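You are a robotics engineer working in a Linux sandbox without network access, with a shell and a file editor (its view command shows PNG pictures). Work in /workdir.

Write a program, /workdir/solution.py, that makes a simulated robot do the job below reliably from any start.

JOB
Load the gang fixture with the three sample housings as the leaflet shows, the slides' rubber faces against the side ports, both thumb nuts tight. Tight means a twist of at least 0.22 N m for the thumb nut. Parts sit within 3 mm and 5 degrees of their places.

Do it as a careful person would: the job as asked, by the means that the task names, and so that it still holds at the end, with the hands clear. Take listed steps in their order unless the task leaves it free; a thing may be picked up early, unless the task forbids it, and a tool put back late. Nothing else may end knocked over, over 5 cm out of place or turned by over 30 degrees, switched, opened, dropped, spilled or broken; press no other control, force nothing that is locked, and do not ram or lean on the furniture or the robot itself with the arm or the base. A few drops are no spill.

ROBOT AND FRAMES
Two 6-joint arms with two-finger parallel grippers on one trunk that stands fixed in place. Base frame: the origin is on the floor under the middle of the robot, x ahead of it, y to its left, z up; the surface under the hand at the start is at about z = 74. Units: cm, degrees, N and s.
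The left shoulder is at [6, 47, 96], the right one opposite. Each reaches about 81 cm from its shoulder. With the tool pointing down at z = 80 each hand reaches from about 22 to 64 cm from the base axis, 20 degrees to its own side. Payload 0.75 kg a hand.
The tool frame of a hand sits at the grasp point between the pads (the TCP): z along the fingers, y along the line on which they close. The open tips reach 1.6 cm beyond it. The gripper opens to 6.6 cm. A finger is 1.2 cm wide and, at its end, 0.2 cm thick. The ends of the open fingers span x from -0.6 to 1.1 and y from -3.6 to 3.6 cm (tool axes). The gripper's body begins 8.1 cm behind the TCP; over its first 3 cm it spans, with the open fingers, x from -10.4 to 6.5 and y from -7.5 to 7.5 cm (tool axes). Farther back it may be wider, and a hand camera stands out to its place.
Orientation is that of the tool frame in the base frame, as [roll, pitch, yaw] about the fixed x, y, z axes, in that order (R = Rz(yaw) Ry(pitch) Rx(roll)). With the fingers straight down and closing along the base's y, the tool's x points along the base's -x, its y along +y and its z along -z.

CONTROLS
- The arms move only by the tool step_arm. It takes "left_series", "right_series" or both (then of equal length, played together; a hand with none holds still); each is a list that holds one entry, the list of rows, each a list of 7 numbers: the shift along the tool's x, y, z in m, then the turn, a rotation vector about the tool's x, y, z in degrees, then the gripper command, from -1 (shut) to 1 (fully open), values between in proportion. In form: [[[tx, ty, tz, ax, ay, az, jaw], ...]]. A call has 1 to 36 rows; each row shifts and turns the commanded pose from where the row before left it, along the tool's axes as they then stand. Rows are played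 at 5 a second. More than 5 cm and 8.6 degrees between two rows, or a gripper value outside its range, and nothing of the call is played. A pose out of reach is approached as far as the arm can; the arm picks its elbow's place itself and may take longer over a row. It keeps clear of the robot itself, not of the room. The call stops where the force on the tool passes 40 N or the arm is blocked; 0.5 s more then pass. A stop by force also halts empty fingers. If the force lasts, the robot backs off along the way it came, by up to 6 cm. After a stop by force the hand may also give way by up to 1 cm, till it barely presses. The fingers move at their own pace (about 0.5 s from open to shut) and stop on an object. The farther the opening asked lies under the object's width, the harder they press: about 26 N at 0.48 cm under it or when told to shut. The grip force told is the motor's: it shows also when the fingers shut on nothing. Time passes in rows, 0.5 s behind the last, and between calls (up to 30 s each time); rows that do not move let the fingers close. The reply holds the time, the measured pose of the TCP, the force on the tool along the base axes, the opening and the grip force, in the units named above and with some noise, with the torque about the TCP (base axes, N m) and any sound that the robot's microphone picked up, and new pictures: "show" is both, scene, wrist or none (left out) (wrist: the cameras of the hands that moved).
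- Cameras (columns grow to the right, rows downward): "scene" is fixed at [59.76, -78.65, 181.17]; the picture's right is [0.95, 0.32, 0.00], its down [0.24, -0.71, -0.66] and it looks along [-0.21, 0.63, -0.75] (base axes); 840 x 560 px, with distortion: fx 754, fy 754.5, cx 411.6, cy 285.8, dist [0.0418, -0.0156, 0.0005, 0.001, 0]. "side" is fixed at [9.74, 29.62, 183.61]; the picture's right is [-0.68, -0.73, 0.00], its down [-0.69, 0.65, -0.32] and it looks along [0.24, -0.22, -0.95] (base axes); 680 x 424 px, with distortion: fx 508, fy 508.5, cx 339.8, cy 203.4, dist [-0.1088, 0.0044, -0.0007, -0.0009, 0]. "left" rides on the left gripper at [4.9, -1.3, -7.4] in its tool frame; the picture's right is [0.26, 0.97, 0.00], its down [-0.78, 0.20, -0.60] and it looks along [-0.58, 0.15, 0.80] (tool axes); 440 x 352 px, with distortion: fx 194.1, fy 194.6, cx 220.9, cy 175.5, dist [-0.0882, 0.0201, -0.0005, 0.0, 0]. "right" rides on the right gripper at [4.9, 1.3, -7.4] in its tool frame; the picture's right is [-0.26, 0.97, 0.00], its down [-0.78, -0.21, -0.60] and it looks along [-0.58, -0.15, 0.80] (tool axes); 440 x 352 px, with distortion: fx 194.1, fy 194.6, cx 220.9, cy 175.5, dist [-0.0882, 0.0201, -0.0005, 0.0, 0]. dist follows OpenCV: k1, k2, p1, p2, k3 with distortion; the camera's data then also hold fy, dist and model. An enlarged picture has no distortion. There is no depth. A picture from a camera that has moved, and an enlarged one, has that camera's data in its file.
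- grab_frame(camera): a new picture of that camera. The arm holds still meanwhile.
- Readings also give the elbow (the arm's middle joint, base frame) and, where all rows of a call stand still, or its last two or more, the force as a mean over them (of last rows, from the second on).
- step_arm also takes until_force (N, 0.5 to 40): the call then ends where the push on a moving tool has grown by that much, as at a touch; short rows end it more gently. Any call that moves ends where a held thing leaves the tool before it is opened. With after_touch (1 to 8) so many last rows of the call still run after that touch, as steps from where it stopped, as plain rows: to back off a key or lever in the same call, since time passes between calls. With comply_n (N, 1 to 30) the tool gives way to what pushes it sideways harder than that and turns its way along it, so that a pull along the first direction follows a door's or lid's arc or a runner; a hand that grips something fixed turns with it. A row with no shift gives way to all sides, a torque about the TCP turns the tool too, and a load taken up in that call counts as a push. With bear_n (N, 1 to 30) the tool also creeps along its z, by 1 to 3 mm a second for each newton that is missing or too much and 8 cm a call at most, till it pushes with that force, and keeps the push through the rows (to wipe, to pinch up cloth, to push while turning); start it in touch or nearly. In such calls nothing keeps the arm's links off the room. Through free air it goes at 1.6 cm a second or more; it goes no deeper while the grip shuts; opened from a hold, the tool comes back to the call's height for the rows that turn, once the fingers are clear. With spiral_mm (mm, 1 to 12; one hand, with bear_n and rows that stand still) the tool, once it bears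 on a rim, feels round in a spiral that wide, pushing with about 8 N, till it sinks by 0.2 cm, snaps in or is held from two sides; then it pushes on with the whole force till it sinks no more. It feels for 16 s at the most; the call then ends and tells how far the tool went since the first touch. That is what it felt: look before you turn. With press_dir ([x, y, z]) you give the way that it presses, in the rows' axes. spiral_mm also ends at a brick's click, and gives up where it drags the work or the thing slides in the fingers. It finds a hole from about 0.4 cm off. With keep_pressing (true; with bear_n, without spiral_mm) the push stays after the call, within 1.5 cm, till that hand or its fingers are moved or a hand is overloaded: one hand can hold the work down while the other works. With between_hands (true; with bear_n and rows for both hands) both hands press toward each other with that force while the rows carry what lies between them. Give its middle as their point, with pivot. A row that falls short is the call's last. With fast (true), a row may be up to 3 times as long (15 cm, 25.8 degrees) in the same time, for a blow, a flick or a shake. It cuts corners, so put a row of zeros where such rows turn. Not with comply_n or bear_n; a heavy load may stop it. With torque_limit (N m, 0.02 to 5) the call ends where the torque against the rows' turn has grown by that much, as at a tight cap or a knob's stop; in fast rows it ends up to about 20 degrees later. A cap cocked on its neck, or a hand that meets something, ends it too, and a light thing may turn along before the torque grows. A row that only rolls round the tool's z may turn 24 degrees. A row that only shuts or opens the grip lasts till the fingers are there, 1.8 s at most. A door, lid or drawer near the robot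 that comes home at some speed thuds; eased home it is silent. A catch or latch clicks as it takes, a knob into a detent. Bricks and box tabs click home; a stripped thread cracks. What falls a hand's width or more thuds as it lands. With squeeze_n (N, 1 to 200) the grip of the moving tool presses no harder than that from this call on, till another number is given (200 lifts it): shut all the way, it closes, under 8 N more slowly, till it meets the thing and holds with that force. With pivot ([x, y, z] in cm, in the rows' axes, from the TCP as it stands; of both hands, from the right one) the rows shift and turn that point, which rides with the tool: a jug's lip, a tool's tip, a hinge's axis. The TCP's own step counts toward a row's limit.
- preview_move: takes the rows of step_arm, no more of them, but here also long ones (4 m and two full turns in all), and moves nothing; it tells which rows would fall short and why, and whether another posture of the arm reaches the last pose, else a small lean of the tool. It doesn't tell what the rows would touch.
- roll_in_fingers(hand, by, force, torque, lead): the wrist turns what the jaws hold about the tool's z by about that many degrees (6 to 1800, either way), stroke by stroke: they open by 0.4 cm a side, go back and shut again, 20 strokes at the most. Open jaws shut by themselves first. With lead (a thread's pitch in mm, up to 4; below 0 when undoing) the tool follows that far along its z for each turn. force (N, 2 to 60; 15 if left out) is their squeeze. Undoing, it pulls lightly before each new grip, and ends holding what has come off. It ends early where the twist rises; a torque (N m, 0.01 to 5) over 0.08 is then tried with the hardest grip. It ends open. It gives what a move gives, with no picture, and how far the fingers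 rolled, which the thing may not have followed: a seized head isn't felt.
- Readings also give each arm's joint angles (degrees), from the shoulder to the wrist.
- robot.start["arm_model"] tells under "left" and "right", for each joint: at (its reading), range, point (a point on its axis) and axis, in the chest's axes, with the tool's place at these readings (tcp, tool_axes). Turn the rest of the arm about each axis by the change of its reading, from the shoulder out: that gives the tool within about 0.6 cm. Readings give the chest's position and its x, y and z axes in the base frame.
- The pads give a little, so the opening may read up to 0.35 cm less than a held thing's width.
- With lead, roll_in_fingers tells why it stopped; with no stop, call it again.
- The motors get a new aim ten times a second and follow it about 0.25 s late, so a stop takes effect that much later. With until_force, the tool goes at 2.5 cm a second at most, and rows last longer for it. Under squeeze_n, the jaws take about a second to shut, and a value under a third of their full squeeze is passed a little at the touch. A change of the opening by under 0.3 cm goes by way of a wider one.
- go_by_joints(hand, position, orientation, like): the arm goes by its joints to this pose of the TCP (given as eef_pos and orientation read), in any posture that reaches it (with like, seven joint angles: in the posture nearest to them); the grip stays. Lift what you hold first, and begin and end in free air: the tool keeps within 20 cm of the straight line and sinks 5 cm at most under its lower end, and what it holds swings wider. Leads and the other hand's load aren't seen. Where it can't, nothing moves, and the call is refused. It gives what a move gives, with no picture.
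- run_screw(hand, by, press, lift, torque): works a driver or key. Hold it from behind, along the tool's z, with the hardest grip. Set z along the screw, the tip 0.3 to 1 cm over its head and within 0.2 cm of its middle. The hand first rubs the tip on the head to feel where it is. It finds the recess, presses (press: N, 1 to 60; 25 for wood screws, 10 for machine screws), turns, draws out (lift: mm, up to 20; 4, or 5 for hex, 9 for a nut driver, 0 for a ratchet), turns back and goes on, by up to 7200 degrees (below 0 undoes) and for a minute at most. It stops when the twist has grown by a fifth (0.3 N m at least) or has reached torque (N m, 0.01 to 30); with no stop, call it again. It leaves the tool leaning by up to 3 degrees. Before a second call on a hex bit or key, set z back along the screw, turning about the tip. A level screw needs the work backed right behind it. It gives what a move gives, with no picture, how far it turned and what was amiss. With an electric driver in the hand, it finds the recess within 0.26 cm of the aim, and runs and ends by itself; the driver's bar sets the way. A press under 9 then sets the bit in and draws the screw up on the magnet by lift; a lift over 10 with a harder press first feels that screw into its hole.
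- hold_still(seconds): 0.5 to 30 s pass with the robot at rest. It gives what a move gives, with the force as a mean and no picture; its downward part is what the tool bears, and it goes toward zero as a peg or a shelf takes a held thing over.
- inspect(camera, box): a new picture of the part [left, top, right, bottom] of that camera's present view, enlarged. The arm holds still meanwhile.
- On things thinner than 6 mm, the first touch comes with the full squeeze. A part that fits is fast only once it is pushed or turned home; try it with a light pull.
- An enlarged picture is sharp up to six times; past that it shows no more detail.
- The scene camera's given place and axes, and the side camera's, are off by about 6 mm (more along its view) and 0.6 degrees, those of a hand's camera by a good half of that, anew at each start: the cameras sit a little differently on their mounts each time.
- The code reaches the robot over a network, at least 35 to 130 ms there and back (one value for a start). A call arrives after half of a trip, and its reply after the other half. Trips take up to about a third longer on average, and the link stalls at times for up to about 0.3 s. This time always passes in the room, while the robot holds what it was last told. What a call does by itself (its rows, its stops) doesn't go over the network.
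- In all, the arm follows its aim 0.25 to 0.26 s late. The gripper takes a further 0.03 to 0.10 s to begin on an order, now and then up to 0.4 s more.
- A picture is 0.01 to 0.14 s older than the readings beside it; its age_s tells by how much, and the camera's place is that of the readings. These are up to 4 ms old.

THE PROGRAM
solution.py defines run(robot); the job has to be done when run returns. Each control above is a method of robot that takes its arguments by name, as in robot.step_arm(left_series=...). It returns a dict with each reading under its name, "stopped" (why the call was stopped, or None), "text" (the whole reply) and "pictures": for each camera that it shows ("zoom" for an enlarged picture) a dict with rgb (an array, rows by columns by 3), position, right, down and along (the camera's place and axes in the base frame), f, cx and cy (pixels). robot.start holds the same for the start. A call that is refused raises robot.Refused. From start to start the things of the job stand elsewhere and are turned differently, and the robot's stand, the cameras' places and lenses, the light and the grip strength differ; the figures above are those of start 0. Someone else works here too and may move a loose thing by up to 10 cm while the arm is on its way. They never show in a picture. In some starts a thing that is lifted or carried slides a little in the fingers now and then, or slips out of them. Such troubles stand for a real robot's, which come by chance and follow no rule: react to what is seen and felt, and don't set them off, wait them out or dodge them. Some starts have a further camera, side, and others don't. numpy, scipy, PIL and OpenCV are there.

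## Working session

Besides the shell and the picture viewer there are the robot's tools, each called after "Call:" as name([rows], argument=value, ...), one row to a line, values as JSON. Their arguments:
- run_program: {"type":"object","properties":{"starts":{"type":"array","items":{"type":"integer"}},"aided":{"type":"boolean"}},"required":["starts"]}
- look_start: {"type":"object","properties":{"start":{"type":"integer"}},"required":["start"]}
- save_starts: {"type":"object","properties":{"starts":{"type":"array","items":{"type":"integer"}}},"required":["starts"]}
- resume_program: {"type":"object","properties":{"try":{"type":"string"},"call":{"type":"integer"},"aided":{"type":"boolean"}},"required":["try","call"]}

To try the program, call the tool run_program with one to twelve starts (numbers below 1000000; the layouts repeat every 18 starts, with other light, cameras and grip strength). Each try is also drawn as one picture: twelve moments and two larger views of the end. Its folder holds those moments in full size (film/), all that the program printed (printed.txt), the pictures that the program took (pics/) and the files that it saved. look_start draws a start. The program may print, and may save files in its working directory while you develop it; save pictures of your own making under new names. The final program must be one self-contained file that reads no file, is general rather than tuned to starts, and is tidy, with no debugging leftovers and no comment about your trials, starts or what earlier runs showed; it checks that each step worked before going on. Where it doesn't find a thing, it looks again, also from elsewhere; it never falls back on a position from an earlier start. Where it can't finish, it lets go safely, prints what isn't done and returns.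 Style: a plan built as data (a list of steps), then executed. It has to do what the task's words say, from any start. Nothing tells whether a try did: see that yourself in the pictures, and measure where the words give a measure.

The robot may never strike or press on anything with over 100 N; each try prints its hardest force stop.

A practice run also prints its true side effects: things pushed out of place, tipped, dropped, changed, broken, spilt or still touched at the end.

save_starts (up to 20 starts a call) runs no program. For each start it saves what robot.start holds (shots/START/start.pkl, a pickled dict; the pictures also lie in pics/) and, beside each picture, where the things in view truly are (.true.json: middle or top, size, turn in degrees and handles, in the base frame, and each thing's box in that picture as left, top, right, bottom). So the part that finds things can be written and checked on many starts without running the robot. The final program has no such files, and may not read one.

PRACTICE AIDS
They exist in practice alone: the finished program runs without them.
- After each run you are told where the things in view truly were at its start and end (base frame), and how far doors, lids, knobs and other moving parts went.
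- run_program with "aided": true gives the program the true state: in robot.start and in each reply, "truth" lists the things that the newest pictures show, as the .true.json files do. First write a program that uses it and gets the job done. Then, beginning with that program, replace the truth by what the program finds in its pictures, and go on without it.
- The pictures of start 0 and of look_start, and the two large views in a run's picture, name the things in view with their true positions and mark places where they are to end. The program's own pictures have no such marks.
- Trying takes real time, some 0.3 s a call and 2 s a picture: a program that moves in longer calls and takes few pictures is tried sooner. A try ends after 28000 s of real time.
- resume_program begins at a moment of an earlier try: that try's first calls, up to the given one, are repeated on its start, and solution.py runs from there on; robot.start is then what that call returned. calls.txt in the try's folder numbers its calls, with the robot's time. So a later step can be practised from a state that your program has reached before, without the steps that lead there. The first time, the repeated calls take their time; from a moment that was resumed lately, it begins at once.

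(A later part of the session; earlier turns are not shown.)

```bash
cd /workdir && ls && wc -l src/*.py
```

```text
build.sh
dev.py
ed.py
finger.py
fixmodel.py
housing.py
housing2.py
housing3.py
hv.py
lg.sh
mont.py
parts.py
pics
resume.sh
runs
shots
show.py
solution.py
src
src_ctx6
src_ctx7
start0
t1.py
t10.py
t11.py
t12.py
t13.py
t14.py
t15.py
t16.py
t17.py
t18.py
t19.py
t2.py
t20.py
t21.py
t22.py
t23.py
t24.py
t25.py
t26.py
t27.py
t28.py
t3.py
t30.py
t31.py
t32.py
t33.py
t34.py
t35.py
t4.py
t5.py
t6.py
t7.py
t8.py
t9.py
tab.py
tmp
vis.py
x1.py
x10.py
x11.py
x12.py
x13.py
x2.py
x3.py
x4.py
x5.py
x6.py
x7.py
x8.py
x9.py
xlib.py
xlog.py
   118 src/a_geom.py
   329 src/b_fit.py
   253 src/c_models.py
   121 src/d_find.py
   205 src/e_arm.py
    79 src/f_hand.py
    94 src/g_plan.py
   201 src/h_bench.py
   116 src/i_moves.py
   283 src/j_skills.py
   203 src/k_job.py
  2002 total
```

```bash
cd /workdir && cat src/k_job.py
```

```text
# ---------------------------------------------------------------- the job

ORDER = [HOUSING, SLIDE, SLEEVE, NIPPLE, BAR, NUT]


class Loader(Handler):
    """Does the steps of the job. A step that meets with trouble can be begun again."""

    def __init__(self, robot):
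        super().__init__(robot)
        self.robot, self.seats, self.due = robot, fixture_seats(), []

    def loads(self):
        return [hand.load for hand in self.hands if hand.load]

    def easiest(self, things, stops):
        """The easiest carry of one of these things to one of these stops; None if there is none."""
        terrains = [self.terrain([thing]) for thing in things]
        carries = [Carry(hand, thing, stops, terrain) for thing, terrain in zip(things, terrains) for hand in self.hands]
        return min((carry for carry in carries if np.isfinite(carry.cost)), key=lambda carry: carry.cost, default=None)

    def plan_carry(self, things, goals):
        """The first carry on the easiest way of one of these things to one of the goals."""
        kind, seat = things[0].kind, goals[0].seat
        carry = self.easiest(things, goals)
        if carry and carry.cost < 9 + goals[0].onward:
            return carry
        terrain = self.terrain(things if len(things) == 1 else ())
        spare = [Stop(other.T, other) for other in self.seats.values()
                 if seat and other.kind is kind is not NUT and other is not seat and not other.thing]
        return self.easiest(things, rate_stops(self.hands, kind, goals, spare + table_stops(kind, things, terrain), terrain))

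    def move(self, carry):
        log("   carry", carry.hand.side, carry.thing.kind.name, carry.thing.T[:3, 3], "to", carry.stop.seat and carry.stop.seat.name, carry.target[:3, 3], "sweep", carry.stop.sweep, "tilt", round(angle_between(carry.grip.T[:3, 2], -UP)), "yaw", round(heading(carry.grip.T[:3, 1])), "w", carry.grip.width, "cost", float(carry.cost), "t", carry.hand.reply["t"])
        if carry.thing.held is None:
            self.pick(carry)
        self.put(carry)

    def terrain_at_turn(self, thing):
        """What will stand in the way when it is a thing's turn to be loaded."""
        before = ORDER[:ORDER.index(thing.kind)]
        loaded = sum((seat.kind.shape.bulk.at(seat.T) for seat in self.seats.values() if seat.kind in before), self.room())
        return Terrain(self.bulk([thing] + [other for other in self.things if other.kind in before]) + loaded)

    def set_out(self, thing):
        """Put a thing on the table where it is easy to take to a seat; says whether there is a way to."""
        goals = [Stop(seat.T, seat) for seat in self.seats.values() if seat.kind is thing.kind]
        places = table_stops(thing.kind, [thing], self.terrain([thing]))
        rated = rate_stops(self.hands, thing.kind, goals, places, self.terrain_at_turn(thing))
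        carry = self.easiest([thing], rated[len(goals):])
        if carry:
            self.move(carry)
        return bool(carry)

    def rake(self, thing):
        """Push a small thing that no hand can grip to where one can; says whether there is a way to."""
        goals = rake_stops(self.hands, thing, self.terrain([thing])) if thing.kind.size < 5 else []
        slides = [slide for slide in self.all(SLIDE) if not slide.seat] or self.all(SLIDE)
        for _ in range(4):
            carry = self.plan_carry(slides, goals) if goals else None
            if carry is None:
                return False
            slides, thing.missing = [carry.thing], carry.stop.sweep is not None
            self.move(carry)
            if thing.missing:
                thing.T = shifted(thing.T, carry.stop.sweep)
                self.recover()
                return True
        return False

    def fetch(self, *kinds):
        """Set out, within easy reach, those things that the loaded fixture would be in the way of."""
        things = self.loads() + [thing for kind in kinds for thing in self.all(kind) if thing.held is None]
        for thing in things * 3:
            if thing in things:
                later = self.terrain_at_turn(thing)
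                cost = min(stop_costs(hand, thing.kind, thing.kind.grips, [Stop(thing.T)], later).min() for hand in self.hands)
                if thing.held is None and cost < (2.2 if thing.kind is BAR else 5) or self.set_out(thing):
                    things.remove(thing)
                else:
                    self.rake(thing)

    def fill(self, seat):
        """Bring a thing to a seat, or, if none can be gripped, at least within reach."""
        things = self.loads() or [thing for thing in self.all(seat.kind) if not (thing.seat and thing.seat.thing is thing)]
        if things[0].kind is not seat.kind:
            return self.set_out(things[0])
        for _ in range(5):
            carry = self.plan_carry(things, [Stop(seat.T, seat)])
            if carry is None:
                if not any(self.rake(thing) for thing in things if thing.held is None):
                    raise Trouble(f"no way to bring a {seat.kind.name} to its seat")
                return
            things = [carry.thing]
            self.move(carry)
            if seat.thing:
                return

    def load(self, name):
        """Fill the seat of that name, after any earlier one that has been emptied."""
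        self.due.append(self.seats[name])
        for _ in range(6):
            empty = [seat for seat in self.due if not seat.thing]
            if not empty:
                return
            self.fill(empty[0])
        raise Trouble(f"the {name} is not in its seat")

    def tighten(self, name):
        """Turn a nut till it has taken the full torque in a slow stroke."""
        self.load(name)
        nut = self.seats[name].thing
        hand, angle = nut.wrench.hand, 110
        hand.opening = nut.grip.width + PLAY
        self.hover(hand, nut.wrench.tool, 4.0)
        while (free := self.turn_nut(nut, angle)) or angle > 110:
            angle = 2 * Wrench.SPAN if free else 110
            if nut.wrench.turns > 12:
                raise nut.lost("does not get tight")
        self.leave_nut(nut)
        if nut.wrench.turns < 4:
            raise Trouble(f"the {name} binds")

    def calibrate_hand(self, number):
        self.calibrate(self.hands[number])

    def park(self):
        for hand in self.hands:
            self.travel_alone(hand, hand.rest)

    def back_off(self, hand):
        """Let go of what is not the hand's load, and rise clear of all things."""
        hand.relax()
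        if hand.load and not hand.holds():
            hand.load.T = hand.tool @ hand.load.held
            print(hand.load.lost("has left the fingers"))
            hand.load = None
        if not hand.load and hand.opening == 0:
            hand.set_opening(min(hand.width + PLAY, hand.OPEN))
        gap = self.terrain([hand.load]).gaps(hand.tool, hand.outline(), 1)[0]
        if gap < 1:
            self.rise(hand, hand.tool, min(max(-gap, 1.5), 10))

    def recover(self):
        for hand in self.hands:
            self.back_off(hand)
        for thing in self.things:
            if thing.missing:
                for load in self.loads():
                    self.set_out(load)
                self.search(thing)
                for seat in self.seats.values():
                    off = thing.T[:3, 3] - seat.T[:3, 3]
                    if seat.kind is thing.kind and norm(off[:2]) < 1 and off[2] > -0.5:
                        thing.seat = seat

    def do(self, step, *arguments):
        """Do a step of the plan, and say whether it worked in the end."""
        for attempt in range(8):
            try:
                if attempt:
                    self.recover()
                step(self, *arguments)
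                return True
            except (Trouble, self.robot.Refused) as trouble:
                print(f"{step.__name__}: {trouble}")
        return False

    def give_up(self):
        """Put down what the hands hold, and take them out of the way."""
        for thing in self.loads():
            carry = self.easiest([thing], table_stops(thing.kind, [thing], self.terrain([thing])))
            if carry:
                self.hover(carry.hand, carry.target @ inverse(thing.held), 4.0)
                self.set_down(carry.hand, carry.target)
        self.park()


PLAN = [
    (Loader.calibrate_hand, 0), (Loader.calibrate_hand, 1), (Loader.survey,),
    (Loader.fetch, BAR), (Loader.fetch, SLEEVE, NIPPLE), (Loader.fetch, NUT),
    *[(Loader.load, f"{place} housing") for place in ("right", "middle", "left")],
    *[(Loader.load, f"{place} slide") for place in ("middle", "left", "right")],
    *[(Loader.load, f"{place} sleeve") for place in ("left", "middle", "right")],
    *[(Loader.load, f"{place} nipple") for place in ("left", "middle", "right")],
    (Loader.load, "bar"), (Loader.load, "right nut"), (Loader.load, "left nut"),
    *[(Loader.tighten, f"{place} nut") for place in ("left", "right", "left", "right")],
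    (Loader.park,),
]


def run(robot):
    loader = Loader(robot)
    for number, step in enumerate(PLAN):
        if not loader.do(*step):
            for thing in loader.things:
                thing.missing = False
            loader.do(Loader.give_up)
            print("Not done:", "; ".join(" ".join([step.__name__, *map(str, what)]) for step, *what in PLAN[number:]))
            return
    print("The fixture is loaded and both nuts are tight.")
```

```bash
cd /workdir && cat src/g_plan.py src/h_bench.py
```

```text
# ---------------------------------------------------------------- planning

class Terrain:
    """Height maps of all that stands in the way, widened by about 0.1, 0.7 and 1.9 cm."""

    CELL, LOW, SIZE = 0.2, np.array([-60.0, -66.0]), np.array([520, 690])

    def __init__(self, bulk):
        heights = np.zeros(self.SIZE, np.float32)
        for planes, middle, radius in zip(bulk.planes, bulk.middles, bulk.radii):
            (i, j), (k, m) = self.cells(middle - radius - 0.3), self.cells(middle + radius + 0.3) + 1
            x, y = (self.LOW[axis] + self.CELL * np.arange(*span) for axis, span in enumerate(((i, k), (j, m))))
            top, bottom = np.full((k - i, m - j), np.inf), np.full((k - i, m - j), -np.inf)
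            for a, b, c, d in np.unique(planes, axis=0):
                level = (0.1 * np.hypot(a, b) - a * x[:, None] - b * y - d) / (c + 1e-9)
                top, bottom = (np.minimum(top, level), bottom) if c + 1e-9 > 0 else (top, np.maximum(bottom, level))
            heights[i:k, j:m] = np.maximum(heights[i:k, j:m], np.where(top > bottom, top, 0))
        disc = (np.hypot(*np.mgrid[-3:4, -3:4]) < 3.3).astype(np.uint8)
        self.maps = [heights, cv2.dilate(heights, disc), cv2.dilate(heights, disc, iterations=3)]

    def cells(self, points):
        return np.clip((points[..., :2] - self.LOW) / self.CELL + 0.5, 0, self.SIZE - 1).astype(int)

    def heights(self, points):
        return self.maps[0][tuple(np.moveaxis(self.cells(points), -1, 0))]

    def gaps(self, poses, points, *widenings):
        """For each widening, how high the points are above the terrain at each pose."""
        if poses.size * len(points) > 1e7:
            return np.concatenate([self.gaps(part, points, *widenings) for part in np.array_split(poses, 2)], 1)
        points = apply_each(poses, points)
        cells = self.cells(points) @ [self.SIZE[1], 1]
        return [(points[..., 2] - self.maps[k].ravel()[cells]).min(-1) for k in widenings]

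    def crowding(self, tools, shape):
        """A cost for how near the gripper comes to things at these poses; infinite where it touches."""
        costs = np.full(len(tools), np.inf)
        free = self.gaps(tools, shape.corners, 0)[0] > -0.02
        tips, near_tips = self.gaps(tools[free], shape.tips, 0, 1)
        body, near_body = self.gaps(tools[free], shape.body, 1, 2)
        costs[free] = np.where((tips > -0.02) & (body > 0.45), 0.5 * (near_tips < -0.02) + np.clip(1.5 - near_body, 0, 1.5), np.inf)
        return costs


def grip_costs(hand, kind, grips, poses, rises, terrain):
    """How hard it is to have a thing in the hand at these poses, by pose, symmetry and grip."""
    tools = np.array(poses)[:, None, None] @ kind.symmetries[:, None] @ np.array([grip.T for grip in grips])
    costs, widths = np.full(tools.shape[:3], np.inf), np.array([round(grip.width + PLAY, 1) for grip in grips])
    upright = tools[..., 2, 2] < -0.45
    costs[upright] = reach_costs(hand, tools[upright], np.array(rises)[np.nonzero(upright)[0], None])
    for width in set(widths):
        chosen = np.isfinite(costs) & (widths == width)
        costs[chosen] += terrain.crowding(tools[chosen], gripper(hand.sign, width))
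    return costs + [grip.cost / 2 for grip in grips]


def reach_costs(hand, tools, rise):
    """How hard it is for the arm to come straight down to these tool poses."""
    q, spare = hand.joints(tools)
    spare = np.minimum(spare, hand.joints(shifted(tools, rise * UP))[1])
    tilt = np.degrees(np.arccos(np.clip(-tools[..., 2, 2], -1, 1)))
    costs = (tilt / 30) ** 2 + 2.5 * np.exp(-np.maximum(spare, 0) / 7) + (q[..., 3] / 70) ** 2 + (q[..., 5] / 150) ** 2
    return np.where(spare > 0, costs, np.inf)


def free_places(kind, rest, terrain, count):
    """Some poses in which a thing could be set down on the table for a while."""
    yaws = np.arange(0, 360 / len(kind.symmetries) if rest[2, 2] ** 2 > 0.9 else 360, 15)
    spots = grid([[-22, -40], [12, 41]], 1.5)
    poses = pose(spots[:, None], rot_z(yaws)).reshape(-1, 4, 4) @ rest
    outline = thinned(apply(inverse(rest), apply(rest, kind.surface) * [1, 1, 0]), 1.5)
    order = np.random.default_rng(0).exponential(size=len(poses)) * (1 + (poses[:, 1, 3] / 15) ** 2)
    poses = poses[np.argsort(order)[:8 * count]]
    free = (terrain.gaps(poses, outline, 2)[0] > -0.05) & (apply_each(poses, outline)[..., 0].min(1) > -23.5)
    return poses[free][:count]


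def find_route(hand, goal, terrain):
    """A way in joint space to the goal that arches over all that stands between."""
    start, points = hand.q, hand.outline()
    share = np.linspace(0, 1, 13 + int(abs(goal - start).max() / 1.5))[:, None]
    line, arch = start + (goal - start) * share ** 2 * (3 - 2 * share), 4 * share * (1 - share)
    lifts = np.outer([2, 5, 9, 14, 20, 28, 38], [0, -1, 0, 0, 1, 0])
    detours = np.random.default_rng(0).normal([0, -25, 20, 0, 5, 0], [20, 15, 20, 15, 20, 30], (60, 6))
    for bends in (lifts, detours):
        ways = np.clip(line + arch * bends[:, None], np.minimum(hand.LOW, line), np.maximum(hand.HIGH, line))
        tight, wide = terrain.gaps(hand.true_pose(ways), points, 0, 2)
        free = (tight >= np.minimum(0.5, tight[:, [0, -1]].min(1, keepdims=True) - 0.05)).all(1)
        costs = (np.clip(2.5 - wide, 0, 2.5) * arch[:, 0]).mean(1) * 150 + np.linalg.norm(bends, axis=1)
        if free.any():
            return ways[np.where(free, costs, np.inf).argmin()][1:]
    raise Trouble(f"no free way for the {hand.side} arm")


# ---------------------------------------------------------------- the bench as the robot knows it

WALLS = Bulk([box_corners((-60, 45), (61, 70), (0, 90)), box_corners((-60, -12.5), (53, 70), (0, 90))])
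UNSURVEYED = Bulk([box_corners((-26, 45), (-66, 60), (0, 15)),
                   np.vstack([box_corners((9, 45), (-45, 45), (0,)), box_corners((24, 45), (-45, 45), (27,))])])
ROBOT_PLATE = Bulk([box_corners((-20, 17.8), (-65, 65), (77, 83.6))])


INVENTORY = {HOUSING: 3, SLIDE: 3, BAR: 1, LEAFLET: 1, SLEEVE: 3, NIPPLE: 3, NUT: 2, NIPPLE_HOLDER: 1}


class Thing:
    def __init__(self, kind, T):
        self.kind, self.T, self.missing = kind, T, False
        self.held = self.grip = self.seat = self.wrench = None

    def lost(self, why):
        """Note that the thing's place is no longer known; gives the trouble to raise."""
        if self.seat and self.seat.thing is self:
            self.seat.thing = None
        self.held, self.seat, self.missing = None, None, True
        return Trouble(f"a {self.kind.name} {why}")

    @property
    def middle(self):
        return apply(self.T, self.kind.shape.middle)

    @property
    def corners(self):
        return apply(self.T, self.kind.shape.corners)


class Bench:
    """Keeps track of the things, and moves the hands among them to look."""

    def __init__(self, robot):
        self.hands = [Hand(robot, side) for side in ("left", "right")]
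        self.things, self.views, self.surveyed = [Thing(FIXTURE, pose())], [], False
        self.random = np.random.default_rng(1)

    def all(self, kind):
        return [thing for thing in self.things if thing.kind is kind]

    def bulk(self, without=()):
        return sum((thing.kind.shape.bulk.at(thing.T) for thing in self.things
                    if thing not in without and not thing.missing), Bulk())

    def room(self):
        return WALLS + ROBOT_PLATE.at(self.hands[0].base())

    def terrain(self, without=(), unknown=True):
        bulk = self.bulk(without) + self.room()
        return Terrain(bulk + UNSURVEYED if unknown and not self.surveyed else bulk)

    def expose(self, views, without=()):
        """Give the views their cameras' true places, and all that may hide something in them."""
        others = self.bulk(without)
        for view in views:
            tool = view.hand.true_pose(view.q)
            view.T, view.blockers = tool @ view.hand.mount, view.hand.fingers(view.width).at(tool) + others
        return views

    def travel(self, hand, goal):
        """Take a hand through free air to these joint readings, after the other hand has made room."""
        for other in self.hands:
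            if other is not hand and abs(other.q - other.rest).max() > 8:
                self.travel_alone(other, other.rest)
        self.travel_alone(hand, goal)

    def travel_alone(self, hand, goal):
        if not hand.in_step:
            hand.synchronise()
        hand.follow(find_route(hand, goal, self.terrain([hand.load])), 3.6)

    def viewpoints(self, hand, lowest):
        """Some random joint readings, with their tool poses, at which the hand looks down from free air."""
        q = self.random.uniform([-75, 2, 30, -55, 22, -130], [75, 55, 120, 55, 112, 130], (20000, 6))
        tools = hand.true_pose(q)
        cameras = tools @ hand.mount
        keep = (abs(tools[:, 2, 3] - lowest - 5) < 5) & (tools[:, 2, 2] < -0.6) & (cameras[:, 2, 2] < -0.55)
        keep &= (abs(tools[:, 1, 3]) < 45) & (tools[:, 0, 3] > -32)
        keep[keep] = self.terrain().gaps(tools[keep], gripper(hand.sign, hand.OPEN).body, 2)[0] > 3
        return q[keep], tools[keep]

    def calibrate(self, hand):
        """Look at the fixture from several sides till the arm's true kinematics are known."""
        if hand is not self.hands[0]:
            hand.stand = self.hands[0].base()
        views, failures, centre = [], 0, 3 * UP
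        for _ in range(24):
            q, tools = self.viewpoints(hand, 28 if len(hand.sightings) < 2 else 20)
            shown = hand.would_see(tools, FIXTURE.probes(pose())[0] * (1.0 if hand.sightings else 1.6)).mean(1)
            J = hand.slopes(q, centre) / np.repeat([0.06, 0.15], 3)[:, None]
            gains = np.linalg.slogdet(np.eye(6) + J @ hand.doubt @ np.swapaxes(J, 1, 2))[1] * bool(hand.sightings)
            gains += 8 * shown - 0.1 * np.linalg.norm(tools[:, :3, 3] - centre, axis=1) - abs(q - hand.q).max(1) / 120
            self.travel(hand, q[gains.argmax()])
            views.append(hand.snap())
            if len(views) == 1:
                hand.learn_mount(views)
            hand.table_colour = table_colour(self.expose(views, self.things))
            if hand.sightings:
                fit = fit_shape(views[-1:], FIXTURE.shape, pose(), hand.spread(hand.q, centre), centre, tries=150)
            else:
                fit = self.first_sighting(views[-1], centre)
            log(hand.side, "calibration view", hand.q, fit.share, fit.count)
            if fit.share > 0.55 and fit.count > 150:
                hand.sight(views[-1], fit)
                failures = 0
            elif (failures := failures + 1) % 3 == 0:
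                hand.sightings = []
                hand.calibrate()
            if len(hand.sightings) == 7:
                hand.learn_mount(views)
                hand.calibrate()
                self.views += views
                return
        raise Trouble(f"the {hand.side} camera does not find the fixture")

    def first_sighting(self, view, centre):
        """Search a whole picture for the fixture: roughly by its dark nests, then by its edges."""
        places = grid([[-20, -25], [20, 25]], 1.0)
        place = places[Evidence(NEST_BLOCK, pose(), [view]).rate(pose(places)).argmax()]
        ray, spread = unit(place + centre - view.eye), np.diag([1, 1, 1, 2, 2, 3.0]) ** 2
        spread[:3, :3] += 4 * np.outer(ray, ray)
        fits = [fit_shape([view], FIXTURE.shape, pose(start), spread, start + centre, tries=200)
                for start in place + grid([[-6, -7.5], [7, 8]], 3.0)]
        return max(fits, key=lambda fit: fit.share * (fit.count > 150))

    def scan(self, hand, area, count, earlier=()):
        """Take pictures of an area of the table, each of what the ones before have shown least."""
        points = grid(area, max(1.5, np.ptp(area, axis=0).max() / 18))
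        points[:, 2] = self.terrain(unknown=False).heights(points) + 1
        points = points[points[:, 2] < (14 if self.surveyed else 2.5)]
        views, tried = list(earlier), np.zeros(len(points))
        for _ in range(count):
            seen = sum(view.sees(points) * nearness(view.eye, points) for view in self.expose(views))
            q, tools = (part[:600] for part in self.viewpoints(hand, 19))
            shown = hand.would_see(tools, points) * nearness((tools @ hand.mount)[:, None, :3, 3], points)
            best = (shown @ np.exp(-seen - tried) * (1 - abs(q - hand.q).max(1) / 600)).argmax()
            self.travel(hand, q[best])
            views.append(hand.snap())
            tried += shown[best] / 2
        return views[len(earlier):]

    def survey(self):
        """Look over the table, again and from elsewhere if need be, till all things on it are known."""
        for needed in (0.7, 0.65, 0.6):
            for hand in self.hands:
                half = np.array([[-24.0, -10], [24, 50]]) * [1, -hand.sign]
                self.views += self.scan(hand, np.sort(half, axis=0), 5, self.views)
            for kind, count in INVENTORY.items():
                area = [[10, -20], [32, 20]] if kind is LEAFLET else WORK_AREA
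                while len(self.all(kind)) < count:
                    score, T = recognise(kind, area, self.expose(self.views), self.bulk())
                    if score < needed:
                        break
                    self.things.append(Thing(kind, T))
            missing = [kind for kind, count in INVENTORY.items() if len(self.all(kind)) < count]
            if not missing:
                break
        if any(kind.grips for kind in missing):
            raise Trouble("not all found: " + ", ".join(kind.name for kind in missing))
        for slide in self.all(SLIDE):
            self.find_rubber(slide, self.views)
        slides = np.array([slide.T for slide in self.all(SLIDE)])
        self.things.append(Thing(SLIDE_HOLDER, pose(slides[:, :3, 3].mean(0) * [1, 1, 0], slides[0, :3, :3])))
        self.surveyed = True

    def search(self, thing):
        """Look for a missing thing in ever wider areas around its last known place."""
        kind, views, last = thing.kind, [], thing.middle
        hands = sorted(self.hands, key=lambda hand: norm(apply(hand.base(), hand.shoulder) - last))
        others = self.bulk(self.all(SLIDE_HOLDER) + self.all(NIPPLE_HOLDER))
        for radius, counts, needed in ((8, (2, 0), 0.9), (14, (2, 2), 0.85), (28, (4, 3), 0.8), (99, (5, 5), 0.68)):
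            area = np.clip([last[:2] - radius, last[:2] + radius], *WORK_AREA)
            for hand, count in zip(hands, counts):
                views += self.scan(hand, area, 0 if hand.load else count, views)
            found = [recognise(kind, area, self.expose(views), others)]
            if found[0][0] < needed:
                found += [recognise(kind, area, views, others, level) for level in self.ledges(area)]
                fit = hunt_shape(nearest_views(views, thing.corners), kind.shape, thing.T, np.diag([0.3] * 3 + [80] * 3), last)
                found.append((fit.share + 0.15 * (fit.count > 100), fit.T))
            score, T = max(found, key=lambda pair: pair[0])
            log("   search", kind.name, radius, [round(pair[0], 2) for pair in found], None if T is None else T[:3, 2:].T.ravel())
            if score > needed:
                thing.T, thing.missing = T, False
                if kind is SLIDE:
                    self.find_rubber(thing, views)
                return
        raise Trouble(f"a {kind.name} is not to be found")

    def ledges(self, area):
        """The heights of the flat tops in an area that a thing may have fallen on."""
        heights = self.terrain().heights(grid(area, 0.5))
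        return [level for level in (PLATE, FLOOR, 3.2) if (abs(heights - level) < 0.4).sum() > 30]

    def find_rubber(self, slide, views):
        self.expose(views, [slide])
        slide.T = max((slide.T, slide.T @ pose(R=rot_z(180))), key=lambda T: rubber_shown(T, views))
```

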